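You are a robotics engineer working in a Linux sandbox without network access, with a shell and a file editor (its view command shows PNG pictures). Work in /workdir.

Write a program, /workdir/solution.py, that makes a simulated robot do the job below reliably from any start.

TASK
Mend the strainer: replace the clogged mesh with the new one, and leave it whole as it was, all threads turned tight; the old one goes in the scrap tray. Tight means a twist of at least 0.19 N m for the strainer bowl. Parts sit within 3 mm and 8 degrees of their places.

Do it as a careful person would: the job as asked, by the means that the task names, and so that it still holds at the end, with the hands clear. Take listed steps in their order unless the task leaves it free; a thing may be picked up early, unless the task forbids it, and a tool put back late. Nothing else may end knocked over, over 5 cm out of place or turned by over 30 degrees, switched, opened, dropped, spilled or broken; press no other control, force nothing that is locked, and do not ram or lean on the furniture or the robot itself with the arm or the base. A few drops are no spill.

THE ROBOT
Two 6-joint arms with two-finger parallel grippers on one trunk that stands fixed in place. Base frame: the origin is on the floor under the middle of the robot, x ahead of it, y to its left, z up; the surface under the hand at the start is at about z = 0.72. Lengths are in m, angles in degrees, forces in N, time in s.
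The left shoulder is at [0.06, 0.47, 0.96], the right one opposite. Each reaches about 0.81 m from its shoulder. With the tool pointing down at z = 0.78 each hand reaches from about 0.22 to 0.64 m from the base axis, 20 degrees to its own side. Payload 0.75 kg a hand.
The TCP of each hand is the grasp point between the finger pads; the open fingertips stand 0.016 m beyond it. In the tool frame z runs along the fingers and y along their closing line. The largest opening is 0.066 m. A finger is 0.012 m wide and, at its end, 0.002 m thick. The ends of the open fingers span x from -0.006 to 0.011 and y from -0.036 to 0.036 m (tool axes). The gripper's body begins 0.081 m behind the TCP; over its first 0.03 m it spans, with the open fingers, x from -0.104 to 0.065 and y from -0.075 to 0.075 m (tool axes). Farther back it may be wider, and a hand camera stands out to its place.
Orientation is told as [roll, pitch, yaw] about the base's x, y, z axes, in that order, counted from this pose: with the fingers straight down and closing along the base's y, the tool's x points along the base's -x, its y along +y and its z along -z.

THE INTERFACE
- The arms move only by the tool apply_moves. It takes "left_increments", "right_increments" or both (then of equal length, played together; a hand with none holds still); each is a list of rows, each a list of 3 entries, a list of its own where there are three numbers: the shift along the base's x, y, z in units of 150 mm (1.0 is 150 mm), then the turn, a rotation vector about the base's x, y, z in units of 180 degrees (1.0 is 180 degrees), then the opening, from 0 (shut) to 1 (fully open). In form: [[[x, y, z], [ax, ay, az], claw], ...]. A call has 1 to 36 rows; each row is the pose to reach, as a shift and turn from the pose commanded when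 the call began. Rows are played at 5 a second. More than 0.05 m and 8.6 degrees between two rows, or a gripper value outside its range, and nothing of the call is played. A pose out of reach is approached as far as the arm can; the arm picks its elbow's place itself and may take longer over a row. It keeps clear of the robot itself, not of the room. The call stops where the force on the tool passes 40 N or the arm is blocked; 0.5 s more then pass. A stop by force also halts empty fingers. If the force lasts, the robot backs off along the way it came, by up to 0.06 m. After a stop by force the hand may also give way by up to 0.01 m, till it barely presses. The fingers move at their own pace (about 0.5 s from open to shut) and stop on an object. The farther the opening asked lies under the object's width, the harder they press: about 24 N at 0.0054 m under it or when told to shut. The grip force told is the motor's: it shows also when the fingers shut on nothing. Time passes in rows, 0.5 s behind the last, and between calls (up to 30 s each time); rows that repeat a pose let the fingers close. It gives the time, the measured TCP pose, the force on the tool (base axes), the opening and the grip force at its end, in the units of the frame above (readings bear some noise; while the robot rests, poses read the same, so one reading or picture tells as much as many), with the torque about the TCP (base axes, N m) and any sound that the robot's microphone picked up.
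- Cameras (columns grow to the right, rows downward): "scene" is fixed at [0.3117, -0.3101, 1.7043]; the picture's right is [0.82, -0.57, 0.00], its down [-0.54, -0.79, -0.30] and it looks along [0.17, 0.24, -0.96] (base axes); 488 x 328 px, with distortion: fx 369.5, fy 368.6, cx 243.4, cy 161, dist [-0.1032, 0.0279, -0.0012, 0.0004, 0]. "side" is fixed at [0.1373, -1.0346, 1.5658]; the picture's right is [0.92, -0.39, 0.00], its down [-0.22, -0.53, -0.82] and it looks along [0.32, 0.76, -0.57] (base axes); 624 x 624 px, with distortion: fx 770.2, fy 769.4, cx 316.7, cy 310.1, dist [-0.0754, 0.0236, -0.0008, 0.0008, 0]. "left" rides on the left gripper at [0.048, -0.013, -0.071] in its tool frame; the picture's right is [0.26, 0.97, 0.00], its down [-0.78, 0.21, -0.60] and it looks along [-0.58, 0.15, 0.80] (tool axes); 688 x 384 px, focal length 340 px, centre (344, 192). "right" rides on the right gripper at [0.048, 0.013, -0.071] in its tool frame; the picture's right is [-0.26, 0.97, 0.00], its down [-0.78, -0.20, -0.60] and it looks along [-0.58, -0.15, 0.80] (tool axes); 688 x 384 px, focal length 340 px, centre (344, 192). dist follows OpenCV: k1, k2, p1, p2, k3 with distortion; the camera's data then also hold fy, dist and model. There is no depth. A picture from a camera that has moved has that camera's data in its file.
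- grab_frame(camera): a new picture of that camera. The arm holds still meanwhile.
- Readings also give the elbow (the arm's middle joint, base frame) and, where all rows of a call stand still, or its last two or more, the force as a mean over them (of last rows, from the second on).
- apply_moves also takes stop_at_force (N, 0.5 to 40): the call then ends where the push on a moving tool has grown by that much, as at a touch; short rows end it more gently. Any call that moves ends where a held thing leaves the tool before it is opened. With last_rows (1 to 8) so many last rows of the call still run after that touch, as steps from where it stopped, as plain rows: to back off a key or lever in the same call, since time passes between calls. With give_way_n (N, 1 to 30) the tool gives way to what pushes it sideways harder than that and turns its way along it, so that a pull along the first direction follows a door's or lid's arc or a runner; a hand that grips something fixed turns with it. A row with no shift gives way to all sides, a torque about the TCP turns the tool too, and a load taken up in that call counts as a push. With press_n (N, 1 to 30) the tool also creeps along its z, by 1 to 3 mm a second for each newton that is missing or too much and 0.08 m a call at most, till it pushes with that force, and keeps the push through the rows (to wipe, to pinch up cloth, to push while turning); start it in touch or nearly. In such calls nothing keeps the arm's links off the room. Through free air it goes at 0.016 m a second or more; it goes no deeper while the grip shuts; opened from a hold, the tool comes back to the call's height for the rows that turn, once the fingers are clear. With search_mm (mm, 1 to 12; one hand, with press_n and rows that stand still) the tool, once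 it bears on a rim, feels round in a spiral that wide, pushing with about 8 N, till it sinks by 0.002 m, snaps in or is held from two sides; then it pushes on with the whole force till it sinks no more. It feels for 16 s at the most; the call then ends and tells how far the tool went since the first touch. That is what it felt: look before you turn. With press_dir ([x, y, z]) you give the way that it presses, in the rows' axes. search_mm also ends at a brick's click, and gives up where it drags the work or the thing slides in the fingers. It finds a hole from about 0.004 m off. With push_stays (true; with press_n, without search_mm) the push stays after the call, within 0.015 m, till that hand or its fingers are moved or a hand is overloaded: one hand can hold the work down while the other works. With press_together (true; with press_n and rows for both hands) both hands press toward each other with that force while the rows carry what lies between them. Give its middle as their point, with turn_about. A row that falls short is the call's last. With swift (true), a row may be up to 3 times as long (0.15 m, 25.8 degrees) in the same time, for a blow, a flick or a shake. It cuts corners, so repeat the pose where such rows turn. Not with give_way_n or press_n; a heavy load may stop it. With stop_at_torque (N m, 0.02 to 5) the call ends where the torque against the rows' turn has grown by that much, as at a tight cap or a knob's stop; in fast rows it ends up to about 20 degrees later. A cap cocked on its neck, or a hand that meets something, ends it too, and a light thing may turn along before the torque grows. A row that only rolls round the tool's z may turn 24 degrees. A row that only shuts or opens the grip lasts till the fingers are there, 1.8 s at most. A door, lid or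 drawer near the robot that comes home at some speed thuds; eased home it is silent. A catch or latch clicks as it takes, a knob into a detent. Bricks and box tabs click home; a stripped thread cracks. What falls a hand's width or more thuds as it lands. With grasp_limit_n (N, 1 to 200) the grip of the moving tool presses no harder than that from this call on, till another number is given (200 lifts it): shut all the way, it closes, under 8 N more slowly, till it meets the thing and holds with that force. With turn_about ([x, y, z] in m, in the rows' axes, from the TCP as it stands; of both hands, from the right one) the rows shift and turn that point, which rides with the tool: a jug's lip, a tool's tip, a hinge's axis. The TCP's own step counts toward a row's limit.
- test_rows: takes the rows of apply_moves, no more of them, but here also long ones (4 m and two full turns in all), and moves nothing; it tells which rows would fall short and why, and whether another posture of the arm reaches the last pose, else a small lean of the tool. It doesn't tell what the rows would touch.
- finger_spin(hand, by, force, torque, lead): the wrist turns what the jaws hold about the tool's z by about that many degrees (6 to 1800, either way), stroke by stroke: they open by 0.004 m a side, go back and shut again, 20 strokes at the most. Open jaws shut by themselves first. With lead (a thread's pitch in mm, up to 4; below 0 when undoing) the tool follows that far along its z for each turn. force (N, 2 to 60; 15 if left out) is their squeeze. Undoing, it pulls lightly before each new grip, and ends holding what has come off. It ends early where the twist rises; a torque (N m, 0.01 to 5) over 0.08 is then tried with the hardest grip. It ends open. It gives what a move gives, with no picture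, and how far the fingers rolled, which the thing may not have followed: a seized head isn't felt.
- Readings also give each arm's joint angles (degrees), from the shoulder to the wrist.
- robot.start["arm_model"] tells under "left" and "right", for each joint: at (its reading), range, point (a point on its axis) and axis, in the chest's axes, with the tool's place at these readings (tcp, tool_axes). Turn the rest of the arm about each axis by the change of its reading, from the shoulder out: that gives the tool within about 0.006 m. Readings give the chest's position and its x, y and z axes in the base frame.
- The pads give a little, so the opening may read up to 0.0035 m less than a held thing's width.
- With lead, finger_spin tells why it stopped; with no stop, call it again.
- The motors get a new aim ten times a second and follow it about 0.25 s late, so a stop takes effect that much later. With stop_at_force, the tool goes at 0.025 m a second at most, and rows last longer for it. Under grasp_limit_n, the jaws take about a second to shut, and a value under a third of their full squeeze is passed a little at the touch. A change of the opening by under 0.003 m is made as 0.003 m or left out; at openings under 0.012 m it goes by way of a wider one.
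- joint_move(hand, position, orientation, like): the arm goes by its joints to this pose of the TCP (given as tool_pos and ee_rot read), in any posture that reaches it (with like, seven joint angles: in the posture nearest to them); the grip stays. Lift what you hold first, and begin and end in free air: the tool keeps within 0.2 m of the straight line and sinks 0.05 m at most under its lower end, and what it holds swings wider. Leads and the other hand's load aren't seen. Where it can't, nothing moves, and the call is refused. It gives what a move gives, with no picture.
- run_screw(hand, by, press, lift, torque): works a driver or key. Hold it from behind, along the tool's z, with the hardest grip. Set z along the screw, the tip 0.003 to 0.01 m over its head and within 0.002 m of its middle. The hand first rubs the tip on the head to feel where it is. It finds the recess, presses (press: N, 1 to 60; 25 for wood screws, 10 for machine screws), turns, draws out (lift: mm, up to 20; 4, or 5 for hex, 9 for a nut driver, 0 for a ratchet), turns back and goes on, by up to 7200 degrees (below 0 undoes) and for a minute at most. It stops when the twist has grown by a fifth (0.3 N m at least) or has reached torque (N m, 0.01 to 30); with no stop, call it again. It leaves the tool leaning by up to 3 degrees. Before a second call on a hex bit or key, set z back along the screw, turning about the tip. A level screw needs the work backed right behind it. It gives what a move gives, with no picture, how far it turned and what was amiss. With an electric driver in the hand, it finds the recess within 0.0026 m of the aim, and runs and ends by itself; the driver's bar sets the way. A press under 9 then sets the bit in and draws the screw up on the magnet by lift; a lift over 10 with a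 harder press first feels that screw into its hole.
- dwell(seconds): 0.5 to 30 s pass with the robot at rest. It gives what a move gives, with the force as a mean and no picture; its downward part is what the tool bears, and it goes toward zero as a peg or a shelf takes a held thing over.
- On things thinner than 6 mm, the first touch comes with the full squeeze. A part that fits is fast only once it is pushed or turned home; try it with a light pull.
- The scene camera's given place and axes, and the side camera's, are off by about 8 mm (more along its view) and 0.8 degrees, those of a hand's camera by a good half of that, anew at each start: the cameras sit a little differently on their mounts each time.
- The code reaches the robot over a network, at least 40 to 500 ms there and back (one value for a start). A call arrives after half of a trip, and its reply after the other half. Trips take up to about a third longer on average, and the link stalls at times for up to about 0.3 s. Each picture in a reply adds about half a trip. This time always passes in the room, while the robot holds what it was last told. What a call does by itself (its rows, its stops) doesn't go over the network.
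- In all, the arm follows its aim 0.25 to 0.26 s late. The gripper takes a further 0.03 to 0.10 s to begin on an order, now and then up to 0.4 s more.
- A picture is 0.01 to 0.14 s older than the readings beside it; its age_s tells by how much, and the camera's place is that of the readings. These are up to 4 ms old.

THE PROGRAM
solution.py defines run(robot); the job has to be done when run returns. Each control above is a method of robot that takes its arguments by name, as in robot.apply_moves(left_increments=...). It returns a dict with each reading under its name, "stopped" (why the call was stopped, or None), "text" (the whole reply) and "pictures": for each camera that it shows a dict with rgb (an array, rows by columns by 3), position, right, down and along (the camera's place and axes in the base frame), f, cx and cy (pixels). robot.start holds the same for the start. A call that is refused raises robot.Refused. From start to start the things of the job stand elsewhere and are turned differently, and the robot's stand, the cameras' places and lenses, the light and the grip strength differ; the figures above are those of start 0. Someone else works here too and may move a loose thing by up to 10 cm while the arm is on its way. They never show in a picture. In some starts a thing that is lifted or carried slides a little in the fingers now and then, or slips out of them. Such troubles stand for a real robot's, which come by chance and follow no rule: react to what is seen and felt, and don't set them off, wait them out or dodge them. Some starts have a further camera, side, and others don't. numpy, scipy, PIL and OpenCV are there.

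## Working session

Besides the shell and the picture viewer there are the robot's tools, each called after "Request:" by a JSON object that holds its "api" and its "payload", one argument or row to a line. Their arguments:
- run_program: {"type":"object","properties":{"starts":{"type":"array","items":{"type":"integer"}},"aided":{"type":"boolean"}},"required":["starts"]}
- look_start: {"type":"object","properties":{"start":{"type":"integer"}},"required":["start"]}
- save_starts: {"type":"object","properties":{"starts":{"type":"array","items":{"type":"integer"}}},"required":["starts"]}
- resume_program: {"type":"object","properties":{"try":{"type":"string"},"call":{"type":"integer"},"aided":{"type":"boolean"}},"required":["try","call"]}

Start 0 reads:
time_s: 0.0
left_tool_pos: [0.3507, 0.0498, 1.012]
left_ee_rot: [0.8, 0.5, 0.0]
left_contact_force: [-0.1, 0.1, -0.5]
left_moment: [-0.02, -0.03, -0.02]
left_gripper_width: 0.066
left_gripper_force: 0.2
left_joint angles: [55.3, 33.8, 0.0, 49.4, 0.0, 97.8, 55.2]
left_elbow: [0.1829, 0.2921, 1.176]
right_tool_pos: [0.3556, -0.2193, 1.0486]
right_ee_rot: [-0.4, 0.7, 0.1]
right_contact_force: [-0.3, -0.3, 0.0]
right_moment: [0.0, 0.0, -0.02]
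right_gripper_width: 0.066
right_gripper_force: 0.0
right_joint angles: [40.2, 6.0, 0.0, 84.8, 0.1, 90.1, 40.1]
right_elbow: [0.1291, -0.412, 1.252]
chest position: [0.0, -0.0, 0.96]
chest axes: [[1.0, 0.0, 0.0], [0.0, 1.0, 0.0], [0.0, 0.0, 1.0]]
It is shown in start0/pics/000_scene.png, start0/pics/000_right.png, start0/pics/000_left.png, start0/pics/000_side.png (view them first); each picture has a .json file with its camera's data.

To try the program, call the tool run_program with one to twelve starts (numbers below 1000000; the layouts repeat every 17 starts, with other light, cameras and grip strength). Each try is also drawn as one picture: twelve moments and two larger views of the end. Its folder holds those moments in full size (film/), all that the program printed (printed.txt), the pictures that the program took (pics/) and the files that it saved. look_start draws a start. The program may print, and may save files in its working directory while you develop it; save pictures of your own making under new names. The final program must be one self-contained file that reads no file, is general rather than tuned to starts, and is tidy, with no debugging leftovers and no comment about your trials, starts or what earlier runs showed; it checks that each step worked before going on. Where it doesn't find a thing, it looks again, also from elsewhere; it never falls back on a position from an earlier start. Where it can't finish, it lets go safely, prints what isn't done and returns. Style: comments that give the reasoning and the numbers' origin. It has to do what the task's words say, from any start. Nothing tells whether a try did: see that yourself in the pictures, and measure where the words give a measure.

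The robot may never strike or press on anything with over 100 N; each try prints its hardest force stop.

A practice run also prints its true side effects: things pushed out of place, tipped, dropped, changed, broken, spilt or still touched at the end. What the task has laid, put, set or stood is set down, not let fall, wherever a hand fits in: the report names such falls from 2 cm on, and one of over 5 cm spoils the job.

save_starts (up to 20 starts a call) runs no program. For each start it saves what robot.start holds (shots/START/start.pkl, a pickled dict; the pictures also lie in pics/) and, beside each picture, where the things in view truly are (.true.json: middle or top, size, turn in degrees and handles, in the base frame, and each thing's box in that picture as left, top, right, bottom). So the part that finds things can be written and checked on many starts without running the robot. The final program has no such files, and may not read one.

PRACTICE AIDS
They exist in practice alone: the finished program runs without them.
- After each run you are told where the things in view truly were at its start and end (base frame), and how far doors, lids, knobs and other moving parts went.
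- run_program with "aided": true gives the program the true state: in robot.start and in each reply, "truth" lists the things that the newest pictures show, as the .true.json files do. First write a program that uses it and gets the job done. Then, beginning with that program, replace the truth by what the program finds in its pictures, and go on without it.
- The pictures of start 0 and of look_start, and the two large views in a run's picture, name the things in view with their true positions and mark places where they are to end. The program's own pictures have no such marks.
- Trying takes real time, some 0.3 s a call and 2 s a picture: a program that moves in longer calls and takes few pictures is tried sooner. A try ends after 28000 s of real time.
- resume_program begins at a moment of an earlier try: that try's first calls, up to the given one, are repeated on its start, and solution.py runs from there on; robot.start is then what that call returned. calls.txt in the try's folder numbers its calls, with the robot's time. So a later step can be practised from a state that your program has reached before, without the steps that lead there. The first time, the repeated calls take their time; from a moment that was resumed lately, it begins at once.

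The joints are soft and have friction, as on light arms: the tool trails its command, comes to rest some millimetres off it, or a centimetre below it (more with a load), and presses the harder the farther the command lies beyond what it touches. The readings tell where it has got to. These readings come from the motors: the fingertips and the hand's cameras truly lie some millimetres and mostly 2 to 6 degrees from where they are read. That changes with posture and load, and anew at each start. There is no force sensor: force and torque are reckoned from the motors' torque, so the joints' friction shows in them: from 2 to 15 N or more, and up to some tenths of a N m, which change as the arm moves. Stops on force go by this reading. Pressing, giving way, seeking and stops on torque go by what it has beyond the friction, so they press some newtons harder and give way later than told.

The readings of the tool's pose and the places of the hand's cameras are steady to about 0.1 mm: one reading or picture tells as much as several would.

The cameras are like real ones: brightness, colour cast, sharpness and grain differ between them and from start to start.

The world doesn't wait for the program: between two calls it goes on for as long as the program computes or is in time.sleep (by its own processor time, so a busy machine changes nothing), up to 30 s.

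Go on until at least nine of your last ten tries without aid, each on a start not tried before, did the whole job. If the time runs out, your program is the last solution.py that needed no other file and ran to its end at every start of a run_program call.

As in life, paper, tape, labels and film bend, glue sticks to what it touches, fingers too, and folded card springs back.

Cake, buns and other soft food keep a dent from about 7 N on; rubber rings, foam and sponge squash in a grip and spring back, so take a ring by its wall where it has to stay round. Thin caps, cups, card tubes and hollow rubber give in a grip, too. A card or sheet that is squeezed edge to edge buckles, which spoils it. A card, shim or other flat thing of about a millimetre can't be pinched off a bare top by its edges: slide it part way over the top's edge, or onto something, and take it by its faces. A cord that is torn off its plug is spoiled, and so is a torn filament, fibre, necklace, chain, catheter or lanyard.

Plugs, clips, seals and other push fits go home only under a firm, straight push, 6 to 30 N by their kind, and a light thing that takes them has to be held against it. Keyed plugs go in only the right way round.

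```bash
cd /workdir; ls -laR . | head -60; nproc; free -g; python3 -c "import numpy, scipy, cv2, PIL; print(numpy.__version__, scipy.__version__, cv2.__version__, PIL.__version__)"; python3 --version
```

```text
.:
total 16
drwxr-xr-x  4 agent agent 4096 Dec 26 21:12 .
drwxr-xr-x 22 root  root  4096 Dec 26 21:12 ..
drwxr-xr-x  2 agent agent 4096 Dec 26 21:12 pics
drwxr-xr-x  3 agent agent 4096 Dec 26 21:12 start0

./pics:
total 8
drwxr-xr-x 2 agent agent 4096 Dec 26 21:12 .
drwxr-xr-x 4 agent agent 4096 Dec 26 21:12 ..

./start0:
total 12
drwxr-xr-x 3 agent agent 4096 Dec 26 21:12 .
drwxr-xr-x 4 agent agent 4096 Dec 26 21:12 ..
drwxr-xr-x 2 agent agent 4096 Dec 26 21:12 pics

./start0/pics:
total 1484
drwxr-xr-x 2 agent agent   4096 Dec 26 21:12 .
drwxr-xr-x 3 agent agent   4096 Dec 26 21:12 ..
-rw-r--r-- 1 agent agent    197 Jan  1  1970 000_left.json
-rw-r--r-- 1 agent agent 354853 Jan  1  1970 000_left.png
-rw-r--r-- 1 agent agent    198 Jan  1  1970 000_right.json
-rw-r--r-- 1 agent agent 343935 Jan  1  1970 000_right.png
-rw-r--r-- 1 agent agent    278 Jan  1  1970 000_scene.json
-rw-r--r-- 1 agent agent 252577 Jan  1  1970 000_scene.png
-rw-r--r-- 1 agent agent    275 Jan  1  1970 000_side.json
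-rw-r--r-- 1 agent agent 539036 Jan  1  1970 000_side.png
2
               total        used        free      shared  buff/cache   available
Mem:               3           0           3           0           0           3
Swap:              0           0           0
2.3.5 1.16.1 4.12.0 12.3.0
Python 3.13.15
```

View /workdir/start0/pics/000_scene.png

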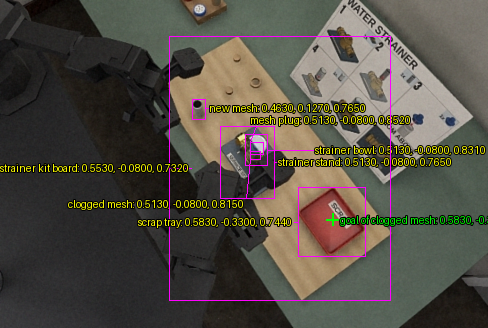

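View /workdir/start0/pics/000_side.png

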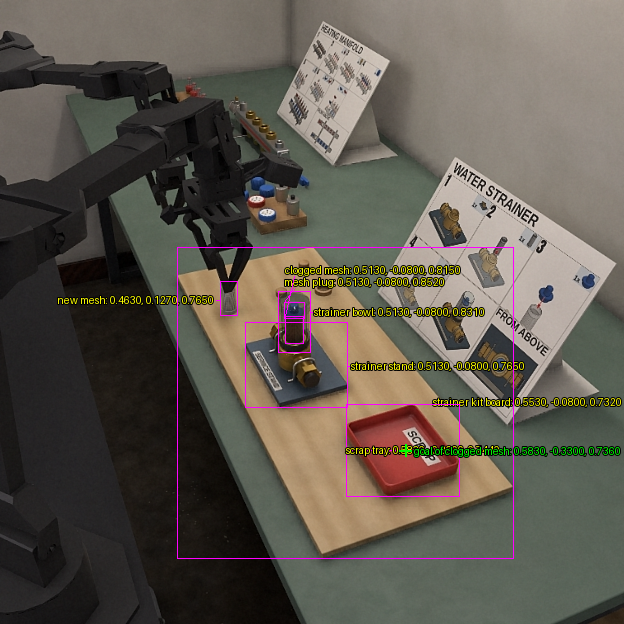

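View /workdir/start0/pics/000_left.png

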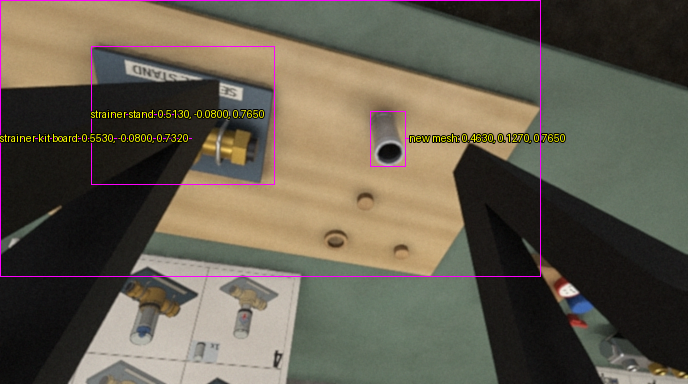

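View /workdir/start0/pics/000_right.png

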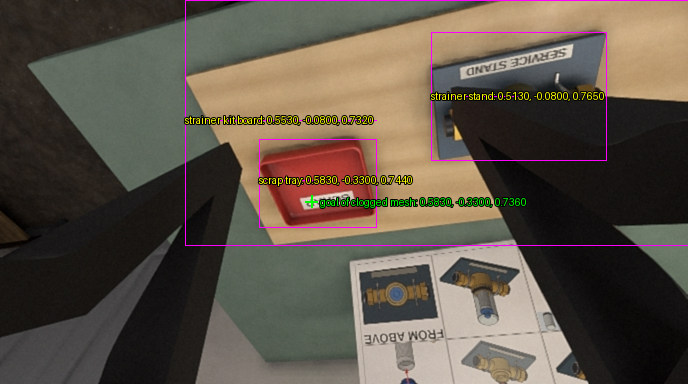

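Request:
{"api": "save_starts", "payload": {
  "starts": [0,1,2,3,4,5,6,7,8,9,10,11,12,13,14,15,16]
}}

```text
shots/0: start.pkl, pics/000_scene.true.json, pics/000_right.true.json, pics/000_left.true.json, pics/000_side.true.json
shots/1: start.pkl, pics/000_scene.true.json, pics/000_right.true.json, pics/000_left.true.json, pics/000_side.true.json
shots/2: start.pkl, pics/000_scene.true.json, pics/000_right.true.json, pics/000_left.true.json, pics/000_side.true.json
shots/3: start.pkl, pics/000_scene.true.json, pics/000_right.true.json, pics/000_left.true.json, pics/000_side.true.json
shots/4: start.pkl, pics/000_scene.true.json, pics/000_right.true.json, pics/000_left.true.json, pics/000_side.true.json
shots/5: start.pkl, pics/000_scene.true.json, pics/000_right.true.json, pics/000_left.true.json, pics/000_side.true.json
shots/6: start.pkl, pics/000_scene.true.json, pics/000_right.true.json, pics/000_left.true.json, pics/000_side.true.json
shots/7: start.pkl, pics/000_scene.true.json, pics/000_right.true.json, pics/000_left.true.json, pics/000_side.true.json
shots/8: start.pkl, pics/000_scene.true.json, pics/000_right.true.json, pics/000_left.true.json, pics/000_side.true.json
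shots/9: start.pkl, pics/000_scene.true.json, pics/000_right.true.json, pics/000_left.true.json, pics/000_side.true.json
shots/10: start.pkl, pics/000_scene.true.json, pics/000_right.true.json, pics/000_left.true.json, pics/000_side.true.json
shots/11: start.pkl, pics/000_scene.true.json, pics/000_right.true.json, pics/000_left.true.json, pics/000_side.true.json
shots/12: start.pkl, pics/000_scene.true.json, pics/000_right.true.json, pics/000_left.true.json, pics/000_side.true.json
shots/13: start.pkl, pics/000_scene.true.json, pics/000_right.true.json, pics/000_left.true.json, pics/000_side.true.json
shots/14: start.pkl, pics/000_scene.true.json, pics/000_right.true.json, pics/000_left.true.json, pics/000_side.true.json
shots/15: start.pkl, pics/000_scene.true.json, pics/000_right.true.json, pics/000_left.true.json, pics/000_side.true.json
shots/16: start.pkl, pics/000_scene.true.json, pics/000_right.true.json, pics/000_left.true.json, pics/000_side.true.json
```

```bash
cd /workdir; cat start0/pics/*.json; echo; ls -R shots | head -40
```

```text
{"position": [0.3036, 0.0363, 1.0829], "right": [-0.2548, 0.9669, 0.0137], "down": [0.7813, 0.1975, 0.592], "along": [0.5698, 0.1615, -0.8058], "f": 339.7, "cx": 344.0, "cy": 192.0, "age_s": 0.108}{"position": [0.3089, -0.2058, 1.1198], "right": [0.254, 0.9671, -0.012], "down": [0.7831, -0.1983, 0.5894], "along": [0.5676, -0.159, -0.8078], "f": 339.7, "cx": 344.0, "cy": 192.0, "age_s": 0.099}{"position": [0.3117, -0.3101, 1.7043], "right": [0.8233, -0.5675, 0.0], "down": [-0.5422, -0.7865, -0.2957], "along": [0.1678, 0.2435, -0.9553], "f": 369.5, "cx": 243.4, "cy": 161.0, "fy": 368.6, "dist": [-0.1032, 0.0279, -0.0012, 0.0004, 0], "model": "radial", "age_s": 0.077}{"position": [0.1373, -1.0346, 1.5658], "right": [0.9199, -0.392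, 0.0], "down": [-0.2238, -0.5252, -0.821], "along": [0.3219, 0.7553, -0.5709], "f": 770.2, "cx": 316.7, "cy": 310.1, "fy": 769.4, "dist": [-0.0754, 0.0236, -0.0008, 0.0008, 0], "model": "radial", "age_s": 0.09}
shots:
0
1
10
11
12
13
14
15
16
2
3
4
5
6
7
8
9

shots/0:
pics
start.pkl

shots/0/pics:
000_left.json
000_left.png
000_left.true.json
000_right.json
000_right.png
000_right.true.json
000_scene.json
000_scene.png
000_scene.true.json
000_side.json
000_side.png
000_side.true.json

shots/1:
pics
start.pkl
```

```bash
cd /workdir; cat shots/0/pics/000_scene.true.json; echo; cat shots/0/pics/000_left.true.json; echo; python3 -c "
import pickle
s=pickle.load(open('shots/0/start.pkl','rb'))
def show(d,ind=0):
    for k,v in d.items():
        if isinstance(v,dict):
            print(' '*ind,k,':'); show(v,ind+2)
        elif hasattr(v,'shape') and v.size>20: print(' '*ind,k,v.shape,v.dtype)
        else: print(' '*ind,k,repr(v))
show(s)
"
```

```text
{"time_s": 0.0, "things": [{"name": "new mesh", "centre": [0.463, 0.127, 0.765], "size": [0.029, 0.029, 0.066], "yaw": 153.0, "tilt": 0, "foot_top_z": [0.732, 0.798], "box": [192, 99, 205, 119]}, {"name": "mesh plug", "centre": [0.513, -0.08, 0.852], "size": [0.032, 0.032, 0.025], "yaw": -90.0, "tilt": 0, "foot_top_z": [0.84, 0.865], "box": [250, 142, 263, 154]}, {"name": "strainer bowl", "centre": [0.513, -0.08, 0.831], "size": [0.05, 0.05, 0.089], "yaw": -90.0, "tilt": 0, "foot_top_z": [0.786, 0.875], "box": [245, 134, 267, 165]}, {"name": "clogged mesh", "centre": [0.513, -0.08, 0.815], "size": [0.029, 0.029, 0.066], "yaw": -90.0, "tilt": 0, "foot_top_z": [0.782, 0.848], "box": [250, 151, 260, 159]}, {"name": "scrap tray", "top": [0.583, -0.33, 0.736], "size": [0.134, 0.114], "yaw": -90.0}, {"name": "strainer stand", "centre":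 [0.513, -0.08, 0.765], "size": [0.17, 0.12, 0.066], "yaw": -90.0, "tilt": 0, "foot_top_z": [0.732, 0.798], "box": [220, 126, 274, 198]}, {"name": "strainer kit board", "centre": [0.553, -0.08, 0.732], "size": [0.74, 0.3, 0.024], "yaw": -90.0, "tilt": 0, "foot_top_z": [0.72, 0.744], "box": [169, 36, 390, 300]}, {"name": "scrap tray", "centre": [0.583, -0.33, 0.744], "size": [0.14, 0.12, 0.025], "yaw": -90.0, "tilt": 0, "foot_top_z": [0.732, 0.757], "box": [298, 187, 365, 256]}]}
{"time_s": 0.0, "things": [{"name": "new mesh", "centre": [0.463, 0.127, 0.765], "size": [0.029, 0.029, 0.066], "yaw": 153.0, "tilt": 0, "foot_top_z": [0.732, 0.798], "box": [370, 111, 405, 166]}, {"name": "mesh plug", "centre": [0.513, -0.08, 0.852], "size": [0.032, 0.032, 0.025], "yaw": -90.0, "tilt": 0, "foot_top_z": [0.84, 0.865]}, {"name": "strainer bowl", "centre": [0.513, -0.08, 0.831], "size": [0.05, 0.05, 0.089], "yaw": -90.0, "tilt": 0, "foot_top_z": [0.786, 0.875]}, {"name": "clogged mesh", "centre": [0.513, -0.08, 0.815], "size": [0.029, 0.029, 0.066], "yaw": -90.0, "tilt": 0, "foot_top_z": [0.782, 0.848]}, {"name": "scrap tray", "top": [0.583, -0.33, 0.736], "size": [0.134, 0.114], "yaw": -90.0}, {"name": "strainer stand", "centre": [0.513, -0.08, 0.765], "size": [0.17, 0.12, 0.066], "yaw": -90.0, "tilt": 0, "foot_top_z": [0.732, 0.798], "box": [91, 46, 274, 184]}, {"name": "strainer kit board", "centre": [0.553, -0.08, 0.732], "size": [0.74, 0.3, 0.024], "yaw": -90.0, "tilt": 0, "foot_top_z": [0.72, 0.744], "box": [0, 0, 540, 276]}, {"name": "scrap tray", "centre": [0.583, -0.33, 0.744], "size": [0.14, 0.12, 0.025], "yaw": -90.0, "tilt": 0, "foot_top_z": [0.732, 0.757]}]}
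 stopped None
 text 'time_s: 0.0\nleft_tool_pos: [0.3507, 0.0498, 1.012]\nleft_ee_rot: [0.8, 0.5, 0.0]\nleft_contact_force: [-0.1, 0.1, -0.5]\nleft_moment: [-0.02, -0.03, -0.02]\nleft_gripper_width: 0.066\nleft_gripper_force: 0.2\nleft_joint angles: [55.3, 33.8, 0.0, 49.4, 0.0, 97.8, 55.2]\nleft_elbow: [0.1829, 0.2921, 1.176]\nright_tool_pos: [0.3556, -0.2193, 1.0486]\nright_ee_rot: [-0.4, 0.7, 0.1]\nright_contact_force: [-0.3, -0.3, 0.0]\nright_moment: [0.0, 0.0, -0.02]\nright_gripper_width: 0.066\nright_gripper_force: 0.0\nright_joint angles: [40.2, 6.0, 0.0, 84.8, 0.1, 90.1, 40.1]\nright_elbow: [0.1291, -0.412, 1.252]\nchest position: [0.0, -0.0, 0.96]\nchest axes: [[1.0, 0.0, 0.0], [0.0, 1.0, 0.0], [0.0, 0.0, 1.0]]'
 time_s 0.0
 left_tool_pos [0.3507, 0.0498, 1.012]
 left_ee_rot [0.8, 0.5, 0.0]
 left_contact_force [-0.1, 0.1, -0.5]
 left_moment [-0.02, -0.03, -0.02]
 left_gripper_width 0.066
 left_gripper_force 0.2
 left_joint angles [55.3, 33.8, 0.0, 49.4, 0.0, 97.8, 55.2]
 left_elbow [0.1829, 0.2921, 1.176]
 right_tool_pos [0.3556, -0.2193, 1.0486]
 right_ee_rot [-0.4, 0.7, 0.1]
 right_contact_force [-0.3, -0.3, 0.0]
 right_moment [0.0, 0.0, -0.02]
 right_gripper_width 0.066
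 right_gripper_force 0.0
 right_joint angles [40.2, 6.0, 0.0, 84.8, 0.1, 90.1, 40.1]
 right_elbow [0.1291, -0.412, 1.252]
 chest position [0.0, -0.0, 0.96]
 chest axes [[1.0, 0.0, 0.0], [0.0, 1.0, 0.0], [0.0, 0.0, 1.0]]
 pictures :
   scene :
     position array([ 0.3117, -0.3101,  1.7043])
     right array([ 0.8233, -0.5675,  0.    ])
     down array([-0.5422, -0.7865, -0.2957])
     along array([ 0.1678,  0.2435, -0.9553])
     f 369.5
     cx 243.4
     cy 161.0
     fy 368.6
     dist array([-0.1032,  0.0279, -0.0012,  0.0004,  0.    ])
     model 'radial'
     age_s 0.077
     rgb (328, 488, 3) uint8
   right :
     position array([ 0.3089, -0.2058,  1.1198])
     right array([ 0.254 ,  0.9671, -0.012 ])
     down array([ 0.7831, -0.1983,  0.5894])
     along array([ 0.5676, -0.159 , -0.8078])
     f 339.7
     cx 344.0
     cy 192.0
     age_s 0.099
     rgb (384, 688, 3) uint8
   left :
     position array([0.3036, 0.0363, 1.0829])
     right array([-0.2548,  0.9669,  0.0137])
     down array([0.7813, 0.1975, 0.592 ])
     along array([ 0.5698,  0.1615, -0.8058])
     f 339.7
     cx 344.0
     cy 192.0
     age_s 0.108
     rgb (384, 688, 3) uint8
   side :
     position array([ 0.1373, -1.0346,  1.5658])
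     right array([ 0.9199, -0.392 ,  0.    ])
     down array([-0.2238, -0.5252, -0.821 ])
     along array([ 0.3219,  0.7553, -0.5709])
     f 770.2
     cx 316.7
     cy 310.1
     fy 769.4
     dist array([-0.0754,  0.0236, -0.0008,  0.0008,  0.    ])
     model 'radial'
     age_s 0.09
     rgb (624, 624, 3) uint8
 arm_model :
   left :
     at [55.32, 33.82, 0.0, 49.36, 0.01, 97.76, 55.25]
     range [[-175.0, 175.0], [-104.0, 70.0], [0.0, 0.0], [2.0, 178.0], [-175.0, 175.0], [-105.0, 126.0], [-175.0, 175.0]]
     point [[0.06, 0.47, -0.048], [0.06, 0.47, 0.0], [0.06, 0.47, 0.0], [0.1831, 0.292, 0.2161], [0.2961, 0.1287, 0.2399], [0.3526, 0.047, 0.2518], [0.3516, 0.0484, 0.147]]
     axis [[0.0, 0.0, -1.0], [0.8224, 0.5689, 0.0], [0.0, 0.0, 0.0], [0.8224, 0.5689, 0.0], [-0.5649, 0.8166, -0.1189], [0.8224, 0.5689, -0.0001], [0.0093, -0.0133, 0.9999]]
     slides [False, False, False, False, False, False, False]
     tcp [0.3508, 0.0497, 0.052]
     tool_axes [[-1.0, 0.0005, 0.0086], [0.0006, 0.9999, 0.0133], [-0.0085, 0.0133, -0.9999]]
   right :
     at [40.25, 5.98, 0.0, 84.76, 0.13, 90.08, 40.07]
     range [[-175.0, 175.0], [-104.0, 70.0], [0.0, 0.0], [2.0, 178.0], [-175.0, 175.0], [-105.0, 126.0], [-175.0, 175.0]]
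     point [[0.06, -0.47, -0.0481], [0.06, -0.47, 0.0], [0.06, -0.47, 0.0], [0.1291, -0.4115, 0.2922], [0.2817, -0.2823, 0.2896], [0.358, -0.2177, 0.2883], [0.3567, -0.2185, 0.1836]]
     axis [[0.0, 0.0, 1.0], [-0.6461, 0.7632, 0.0], [0.0, 0.0, 0.0], [-0.6461, 0.7632, 0.0], [0.7632, 0.6461, -0.0128], [-0.6461, 0.7633, 0.0022], [-0.0123, -0.0075, -0.9999]]
     slides [False, False, False, False, False, False, False]
     tcp [0.3556, -0.2192, 0.0886]
     tool_axes [[-0.9999, -0.0022, 0.0115], [-0.0023, 1.0, -0.0075], [-0.0115, -0.0075, -0.9999]]
```

```bash
cd /workdir; mkdir -p tools view; cat > tools/summ.py <<'E'
import pickle, json, glob, sys
import numpy as np
for s in sorted(int(x.split('/')[1]) for x in glob.glob('shots/*')):
    st=pickle.load(open(f'shots/{s}/start.pkl','rb'))
    T={}
    for f in glob.glob(f'shots/{s}/pics/*.true.json'):
        for t in json.load(open(f))['things']:
            if 'centre' in t: T[t['name']]=t
    print('==',s, list(st['pictures']), st['left_tool_pos'], st['right_tool_pos'], st['chest position'], st['arm_model']['left']['point'][1], [p['rgb'].shape[:2] for p in st['pictures'].values()])
    for n,t in T.items(): print('   ',n,t['centre'],t['size'],t['yaw'],t['tilt'],t['foot_top_z'])
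E
python3 tools/summ.py
```

```text
== 0 ['scene', 'right', 'left', 'side'] [0.3507, 0.0498, 1.012] [0.3556, -0.2193, 1.0486] [0.0, -0.0, 0.96] [0.06, 0.47, 0.0] [(328, 488), (384, 688), (384, 688), (624, 624)]
    new mesh [0.463, 0.127, 0.765] [0.029, 0.029, 0.066] 153.0 0 [0.732, 0.798]
    mesh plug [0.513, -0.08, 0.852] [0.032, 0.032, 0.025] -90.0 0 [0.84, 0.865]
    strainer bowl [0.513, -0.08, 0.831] [0.05, 0.05, 0.089] -90.0 0 [0.786, 0.875]
    clogged mesh [0.513, -0.08, 0.815] [0.029, 0.029, 0.066] -90.0 0 [0.782, 0.848]
    strainer stand [0.513, -0.08, 0.765] [0.17, 0.12, 0.066] -90.0 0 [0.732, 0.798]
    strainer kit board [0.553, -0.08, 0.732] [0.74, 0.3, 0.024] -90.0 0 [0.72, 0.744]
    scrap tray [0.583, -0.33, 0.744] [0.14, 0.12, 0.025] -90.0 0 [0.732, 0.757]
== 1 ['scene', 'right', 'left', 'side'] [0.2835, 0.0639, 1.0681] [0.311, -0.1693, 1.0786] [0.0001, 0.0001, 0.96] [0.06, 0.47, 0.0] [(328, 488), (384, 688), (384, 688), (624, 624)]
    new mesh [0.405, 0.122, 0.765] [0.029, 0.029, 0.066] -11.0 0 [0.732, 0.798]
    mesh plug [0.413, -0.03, 0.852] [0.032, 0.032, 0.025] -90.0 0 [0.84, 0.865]
    strainer bowl [0.413, -0.03, 0.831] [0.05, 0.05, 0.089] -90.0 0 [0.786, 0.875]
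    clogged mesh [0.413, -0.03, 0.815] [0.029, 0.029, 0.066] -90.0 0 [0.782, 0.848]
    strainer stand [0.413, -0.03, 0.765] [0.17, 0.12, 0.066] -90.0 0 [0.732, 0.798]
    strainer kit board [0.453, -0.03, 0.732] [0.74, 0.3, 0.024] -90.0 0 [0.72, 0.744]
    scrap tray [0.483, -0.28, 0.744] [0.14, 0.12, 0.025] -90.0 0 [0.732, 0.757]
== 2 ['scene', 'right', 'left', 'side'] [0.3408, 0.0968, 0.9856] [0.3631, -0.2075, 1.0146] [0.0, -0.0002, 0.9598] [0.06, 0.47, 0.0] [(328, 488), (384, 688), (384, 688), (624, 624)]
    new mesh [0.553, 0.086, 0.765] [0.029, 0.029, 0.066] 95.0 0 [0.732, 0.798]
    mesh plug [0.463, -0.08, 0.852] [0.032, 0.032, 0.025] -90.0 0 [0.84, 0.865]
    strainer bowl [0.463, -0.08, 0.831] [0.05, 0.05, 0.089] -90.0 0 [0.786, 0.875]
    clogged mesh [0.463, -0.08, 0.815] [0.029, 0.029, 0.066] -90.0 0 [0.782, 0.848]
    strainer stand [0.463, -0.08, 0.765] [0.17, 0.12, 0.066] -90.0 0 [0.732, 0.798]
    scrap tray [0.533, -0.33, 0.744] [0.14, 0.12, 0.025] -90.0 0 [0.732, 0.757]
    strainer kit board [0.503, -0.08, 0.732] [0.74, 0.3, 0.024] -90.0 0 [0.72, 0.744]
== 3 ['scene', 'right', 'left', 'side'] [0.3519, 0.0366, 0.9843] [0.3898, -0.329, 1.021] [-0.0001, -0.0, 0.9599] [0.06, 0.47, 0.0] [(328, 488), (384, 688), (384, 688), (624, 624)]
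    new mesh [0.495, 0.131, 0.765] [0.029, 0.029, 0.066] -26.0 0 [0.732, 0.798]
    mesh plug [0.413, -0.13, 0.852] [0.032, 0.032, 0.025] -90.0 0 [0.84, 0.865]
    strainer bowl [0.413, -0.13, 0.831] [0.05, 0.05, 0.089] -90.0 0 [0.786, 0.875]
    clogged mesh [0.413, -0.13, 0.815] [0.029, 0.029, 0.066] -90.0 0 [0.782, 0.848]
    strainer stand [0.413, -0.13, 0.765] [0.17, 0.12, 0.066] -90.0 0 [0.732, 0.798]
    scrap tray [0.483, -0.38, 0.744] [0.14, 0.12, 0.025] -90.0 0 [0.732, 0.757]
    strainer kit board [0.453, -0.13, 0.732] [0.74, 0.3, 0.024] -90.0 0 [0.72, 0.744]
== 4 ['scene', 'right', 'left', 'side'] [0.3323, 0.1224, 0.9857] [0.3277, -0.1338, 1.012] [0.0001, 0.0001, 0.9598] [0.06, 0.47, 0.0] [(328, 488), (384, 688), (384, 688), (624, 624)]
    new mesh [0.428, 0.204, 0.765] [0.029, 0.029, 0.066] 177.0 0 [0.732, 0.798]
    mesh plug [0.413, -0.03, 0.852] [0.032, 0.032, 0.025] -90.0 0 [0.84, 0.865]
    strainer bowl [0.413, -0.03, 0.831] [0.05, 0.05, 0.089] -90.0 0 [0.786, 0.875]
    clogged mesh [0.413, -0.03, 0.815] [0.029, 0.029, 0.066] -90.0 0 [0.782, 0.848]
    strainer stand [0.413, -0.03, 0.765] [0.17, 0.12, 0.066] -90.0 0 [0.732, 0.798]
    strainer kit board [0.453, -0.03, 0.732] [0.74, 0.3, 0.024] -90.0 0 [0.72, 0.744]
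    scrap tray [0.483, -0.28, 0.744] [0.14, 0.12, 0.025] -90.0 0 [0.732, 0.757]
== 5 ['scene', 'right', 'left', 'side'] [0.2868, 0.0451, 1.0401] [0.4429, -0.2767, 1.01] [0.0001, 0.0001, 0.96] [0.06, 0.47, 0.0] [(328, 488), (384, 688), (384, 688), (624, 624)]
    new mesh [0.447, 0.204, 0.765] [0.029, 0.029, 0.066] -56.0 0 [0.732, 0.798]
    mesh plug [0.463, -0.08, 0.852] [0.032, 0.032, 0.025] -90.0 0 [0.84, 0.865]
    strainer bowl [0.463, -0.08, 0.831] [0.05, 0.05, 0.089] -90.0 0 [0.786, 0.875]
    clogged mesh [0.463, -0.08, 0.815] [0.029, 0.029, 0.066] -90.0 0 [0.782, 0.848]
    scrap tray [0.533, -0.33, 0.744] [0.14, 0.12, 0.025] -90.0 0 [0.732, 0.757]
    strainer stand [0.463, -0.08, 0.765] [0.17, 0.12, 0.066] -90.0 0 [0.732, 0.798]
    strainer kit board [0.503, -0.08, 0.732] [0.74, 0.3, 0.024] -90.0 0 [0.72, 0.744]
    leaflet [0.816, -0.157, 0.853] [0.42, 0.193, 0.265] -78.0 0 [0.72, 0.985]
== 6 ['scene', 'right', 'left', 'side'] [0.3409, 0.097, 0.9854] [0.3615, -0.2629, 1.0369] [0.0, 0.0, 0.9599] [0.06, 0.47, 0.0] [(328, 488), (384, 688), (384, 688), (624, 624)]
    new mesh [0.525, 0.216, 0.765] [0.029, 0.029, 0.066] 73.0 0 [0.732, 0.798]
    mesh plug [0.463, -0.08, 0.852] [0.032, 0.032, 0.025] -90.0 0 [0.84, 0.865]
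    strainer bowl [0.463, -0.08, 0.831] [0.05, 0.05, 0.089] -90.0 0 [0.786, 0.875]
    clogged mesh [0.463, -0.08, 0.815] [0.029, 0.029, 0.066] -90.0 0 [0.782, 0.848]
    strainer stand [0.463, -0.08, 0.765] [0.17, 0.12, 0.066] -90.0 0 [0.732, 0.798]
    scrap tray [0.533, -0.33, 0.744] [0.14, 0.12, 0.025] -90.0 0 [0.732, 0.757]
    strainer kit board [0.503, -0.08, 0.732] [0.74, 0.3, 0.024] -90.0 0 [0.72, 0.744]
== 7 ['scene', 'right', 'left', 'side'] [0.3517, 0.0382, 0.9838] [0.4115, -0.3757, 1.0376] [-0.0002, -0.0001, 0.96] [0.06, 0.47, 0.0] [(328, 488), (384, 688), (384, 688), (624, 624)]
    new mesh [0.438, 0.099, 0.765] [0.029, 0.029, 0.066] -122.0 0 [0.732, 0.798]
    mesh plug [0.413, -0.13, 0.852] [0.032, 0.032, 0.025] -90.0 0 [0.84, 0.865]
    strainer bowl [0.413, -0.13, 0.831] [0.05, 0.05, 0.089] -90.0 0 [0.786, 0.875]
    clogged mesh [0.413, -0.13, 0.815] [0.029, 0.029, 0.066] -90.0 0 [0.782, 0.848]
    strainer stand [0.413, -0.13, 0.765] [0.17, 0.12, 0.066] -90.0 0 [0.732, 0.798]
    scrap tray [0.483, -0.38, 0.744] [0.14, 0.12, 0.025] -90.0 0 [0.732, 0.757]
    strainer kit board [0.453, -0.13, 0.732] [0.74, 0.3, 0.024] -90.0 0 [0.72, 0.744]
    blue thermometer [0.548, 0.374, 0.743] [0.04, 0.04, 0.034] -90.0 0 [0.726, 0.76]
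== 8 ['scene', 'right', 'left', 'side'] [0.3317, 0.1244, 0.9855] [0.3133, -0.1648, 1.083] [0.0001, -0.0, 0.96] [0.06, 0.47, 0.0] [(328, 488), (384, 688), (384, 688), (624, 624)]
    new mesh [0.431, 0.089, 0.765] [0.029, 0.029, 0.066] 29.0 0 [0.732, 0.798]
    mesh plug [0.413, -0.03, 0.852] [0.032, 0.032, 0.025] -90.0 0 [0.84, 0.865]
    strainer bowl [0.413, -0.03, 0.831] [0.05, 0.05, 0.089] -90.0 0 [0.786, 0.875]
    clogged mesh [0.413, -0.03, 0.815] [0.029, 0.029, 0.066] -90.0 0 [0.782, 0.848]
    strainer stand [0.413, -0.03, 0.765] [0.17, 0.12, 0.066] -90.0 0 [0.732, 0.798]
    strainer kit board [0.453, -0.03, 0.732] [0.74, 0.3, 0.024] -90.0 0 [0.72, 0.744]
    scrap tray [0.483, -0.28, 0.744] [0.14, 0.12, 0.025] -90.0 0 [0.732, 0.757]
== 9 ['scene', 'right', 'left', 'side'] [0.3265, 0.1379, 1.0262] [0.3093, -0.1721, 1.0588] [0.0, -0.0001, 0.9601] [0.06, 0.47, 0.0] [(328, 488), (384, 688), (384, 688), (624, 624)]
    new mesh [0.449, 0.17, 0.765] [0.029, 0.029, 0.066] 36.0 0 [0.732, 0.798]
    mesh plug [0.463, -0.03, 0.852] [0.032, 0.032, 0.025] -90.0 0 [0.84, 0.865]
    strainer bowl [0.463, -0.03, 0.831] [0.05, 0.05, 0.089] -90.0 0 [0.786, 0.875]
    clogged mesh [0.463, -0.03, 0.815] [0.029, 0.029, 0.066] -90.0 0 [0.782, 0.848]
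    strainer stand [0.463, -0.03, 0.765] [0.17, 0.12, 0.066] -90.0 0 [0.732, 0.798]
    strainer kit board [0.503, -0.03, 0.732] [0.74, 0.3, 0.024] -90.0 0 [0.72, 0.744]
    scrap tray [0.533, -0.28, 0.744] [0.14, 0.12, 0.025] -90.0 0 [0.732, 0.757]
== 10 ['scene', 'right', 'left', 'side'] [0.3492, 0.2312, 1.0577] [0.3423, -0.0892, 1.0295] [0.0002, 0.0001, 0.9599] [0.06, 0.47, 0.0] [(328, 488), (384, 688), (384, 688), (624, 624)]
    new mesh [0.547, 0.312, 0.765] [0.029, 0.029, 0.066] -143.0 0 [0.732, 0.798]
    mesh plug [0.463, 0.07, 0.852] [0.032, 0.032, 0.025] -90.0 0 [0.84, 0.865]
    strainer bowl [0.463, 0.07, 0.831] [0.05, 0.05, 0.089] -90.0 0 [0.786, 0.875]
    clogged mesh [0.463, 0.07, 0.815] [0.029, 0.029, 0.066] -90.0 0 [0.782, 0.848]
    strainer stand [0.463, 0.07, 0.765] [0.17, 0.12, 0.066] -90.0 0 [0.732, 0.798]
    scrap tray [0.533, -0.18, 0.744] [0.14, 0.12, 0.025] -90.0 0 [0.732, 0.757]
    strainer kit board [0.503, 0.07, 0.732] [0.74, 0.3, 0.024] -90.0 0 [0.72, 0.744]
== 11 ['scene', 'right', 'left', 'side'] [0.2756, 0.0896, 1.0621] [0.3126, -0.1672, 1.1096] [0.0001, -0.0001, 0.96] [0.06, 0.47, 0.0] [(328, 488), (384, 688), (384, 688), (624, 624)]
    new mesh [0.464, 0.237, 0.765] [0.029, 0.029, 0.066] 158.0 0 [0.732, 0.798]
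    mesh plug [0.413, -0.03, 0.852] [0.032, 0.032, 0.025] -90.0 0 [0.84, 0.865]
    strainer bowl [0.413, -0.03, 0.831] [0.05, 0.05, 0.089] -90.0 0 [0.786, 0.875]
    clogged mesh [0.413, -0.03, 0.815] [0.029, 0.029, 0.066] -90.0 0 [0.782, 0.848]
    strainer stand [0.413, -0.03, 0.765] [0.17, 0.12, 0.066] -90.0 0 [0.732, 0.798]
    strainer kit board [0.453, -0.03, 0.732] [0.74, 0.3, 0.024] -90.0 0 [0.72, 0.744]
    scrap tray [0.483, -0.28, 0.744] [0.14, 0.12, 0.025] -90.0 0 [0.732, 0.757]
== 12 ['scene', 'right', 'left', 'side'] [0.3407, 0.0968, 1.0295] [0.3486, -0.2325, 1.0556] [0.0002, 0.0002, 0.96] [0.06, 0.47, 0.0] [(328, 488), (384, 688), (384, 688), (624, 624)]
    new mesh [0.516, 0.119, 0.765] [0.029, 0.029, 0.066] -72.0 0 [0.732, 0.798]
    mesh plug [0.463, -0.03, 0.852] [0.032, 0.032, 0.025] -90.0 0 [0.84, 0.865]
    strainer bowl [0.463, -0.03, 0.831] [0.05, 0.05, 0.089] -90.0 0 [0.786, 0.875]
    clogged mesh [0.463, -0.03, 0.815] [0.029, 0.029, 0.066] -90.0 0 [0.782, 0.848]
    strainer stand [0.463, -0.03, 0.765] [0.17, 0.12, 0.066] -90.0 0 [0.732, 0.798]
    strainer kit board [0.503, -0.03, 0.732] [0.74, 0.3, 0.024] -90.0 0 [0.72, 0.744]
    scrap tray [0.533, -0.28, 0.744] [0.14, 0.12, 0.025] -90.0 0 [0.732, 0.757]
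== 13 ['scene', 'right', 'left', 'side'] [0.3505, 0.0508, 1.0244] [0.3787, -0.3129, 1.0999] [0.0, -0.0001, 0.96] [0.06, 0.47, 0.0] [(328, 488), (384, 688), (384, 688), (624, 624)]
    new mesh [0.366, 0.063, 0.765] [0.029, 0.029, 0.066] -146.0 0 [0.732, 0.798]
    mesh plug [0.413, -0.13, 0.852] [0.032, 0.032, 0.025] -90.0 0 [0.84, 0.865]
    strainer bowl [0.413, -0.13, 0.831] [0.05, 0.05, 0.089] -90.0 0 [0.786, 0.875]
    clogged mesh [0.413, -0.13, 0.815] [0.029, 0.029, 0.066] -90.0 0 [0.782, 0.848]
    strainer stand [0.413, -0.13, 0.765] [0.17, 0.12, 0.066] -90.0 0 [0.732, 0.798]
    strainer kit board [0.453, -0.13, 0.732] [0.74, 0.3, 0.024] -90.0 0 [0.72, 0.744]
    scrap tray [0.483, -0.38, 0.744] [0.14, 0.12, 0.025] -90.0 0 [0.732, 0.757]
== 14 ['scene', 'right', 'left', 'side'] [0.3481, 0.0639, 0.985] [0.3422, -0.2398, 1.0665] [-0.0001, 0.0, 0.9599] [0.06, 0.47, 0.0] [(328, 488), (384, 688), (384, 688), (624, 624)]
    new mesh [0.478, 0.171, 0.765] [0.029, 0.029, 0.066] 101.0 0 [0.732, 0.798]
    mesh plug [0.463, -0.08, 0.852] [0.032, 0.032, 0.025] -90.0 0 [0.84, 0.865]
    strainer bowl [0.463, -0.08, 0.831] [0.05, 0.05, 0.089] -90.0 0 [0.786, 0.875]
    clogged mesh [0.463, -0.08, 0.815] [0.029, 0.029, 0.066] -90.0 0 [0.782, 0.848]
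    strainer stand [0.463, -0.08, 0.765] [0.17, 0.12, 0.066] -90.0 0 [0.732, 0.798]
    strainer kit board [0.503, -0.08, 0.732] [0.74, 0.3, 0.024] -90.0 0 [0.72, 0.744]
    scrap tray [0.533, -0.33, 0.744] [0.14, 0.12, 0.025] -90.0 0 [0.732, 0.757]
== 15 ['scene', 'right', 'left', 'side'] [0.3425, 0.0896, 1.0106] [0.379, -0.2506, 1.0347] [-0.0001, 0.0001, 0.9598] [0.06, 0.47, 0.0] [(328, 488), (384, 688), (384, 688), (624, 624)]
    new mesh [0.478, 0.123, 0.765] [0.029, 0.029, 0.066] -132.0 0 [0.732, 0.798]
    mesh plug [0.413, -0.03, 0.852] [0.032, 0.032, 0.025] -90.0 0 [0.84, 0.865]
    strainer bowl [0.413, -0.03, 0.831] [0.05, 0.05, 0.089] -90.0 0 [0.786, 0.875]
    clogged mesh [0.413, -0.03, 0.815] [0.029, 0.029, 0.066] -90.0 0 [0.782, 0.848]
    strainer stand [0.413, -0.03, 0.765] [0.17, 0.12, 0.066] -90.0 0 [0.732, 0.798]
    scrap tray [0.483, -0.28, 0.744] [0.14, 0.12, 0.025] -90.0 0 [0.732, 0.757]
    strainer kit board [0.453, -0.03, 0.732] [0.74, 0.3, 0.024] -90.0 0 [0.72, 0.744]
== 16 ['scene', 'right', 'left', 'side'] [0.2837, 0.0604, 1.0702] [0.3564, -0.2193, 1.0357] [-0.0001, -0.0003, 0.9599] [0.06, 0.47, 0.0] [(328, 488), (384, 688), (384, 688), (624, 624)]
    new mesh [0.48, 0.043, 0.765] [0.029, 0.029, 0.066] 107.0 0 [0.732, 0.798]
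    mesh plug [0.463, -0.08, 0.852] [0.032, 0.032, 0.025] -90.0 0 [0.84, 0.865]
    strainer bowl [0.463, -0.08, 0.831] [0.05, 0.05, 0.089] -90.0 0 [0.786, 0.875]
    clogged mesh [0.463, -0.08, 0.815] [0.029, 0.029, 0.066] -90.0 0 [0.782, 0.848]
    strainer stand [0.463, -0.08, 0.765] [0.17, 0.12, 0.066] -90.0 0 [0.732, 0.798]
    scrap tray [0.533, -0.33, 0.744] [0.14, 0.12, 0.025] -90.0 0 [0.732, 0.757]
    strainer kit board [0.503, -0.08, 0.732] [0.74, 0.3, 0.024] -90.0 0 [0.72, 0.744]
```

```bash
cd /workdir; cat > tools/mont.py <<'E'
import pickle, sys, numpy as np, cv2
cam=sys.argv[1]; starts=[int(a) for a in sys.argv[3:]]; cols=int(sys.argv[2])
ims=[]
for s in starts:
    st=pickle.load(open(f'shots/{s}/start.pkl','rb'))
    im=st['pictures'][cam]['rgb'][:,:,::-1].copy()
    cv2.putText(im,str(s),(5,20),0,0.7,(0,255,255),2)
    ims.append(im)
while len(ims)%cols: ims.append(np.zeros_like(ims[0]))
cv2.imwrite('view/m.png',np.vstack([np.hstack(ims[i:i+cols]) for i in range(0,len(ims),cols)]))
E
python3 tools/mont.py scene 4 0 1 2 3 4 5 6 7 8 9 10 11 12 13 14 15; cp view/m.png view/m_scene.png; python3 tools/mont.py side 3 1 2 3 5 10 13; cp view/m.png view/m_side.png
python3 -c "
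import pickle,cv2
st=pickle.load(open('shots/0/start.pkl','rb'))
im=st['pictures']['side']['rgb'][:,:,::-1]
cv2.imwrite('view/a.png',cv2.resize(im[140:440,170:624],None,fx=3.5,fy=3.5,interpolation=cv2.INTER_CUBIC))
"
```

```text
(no output)
```

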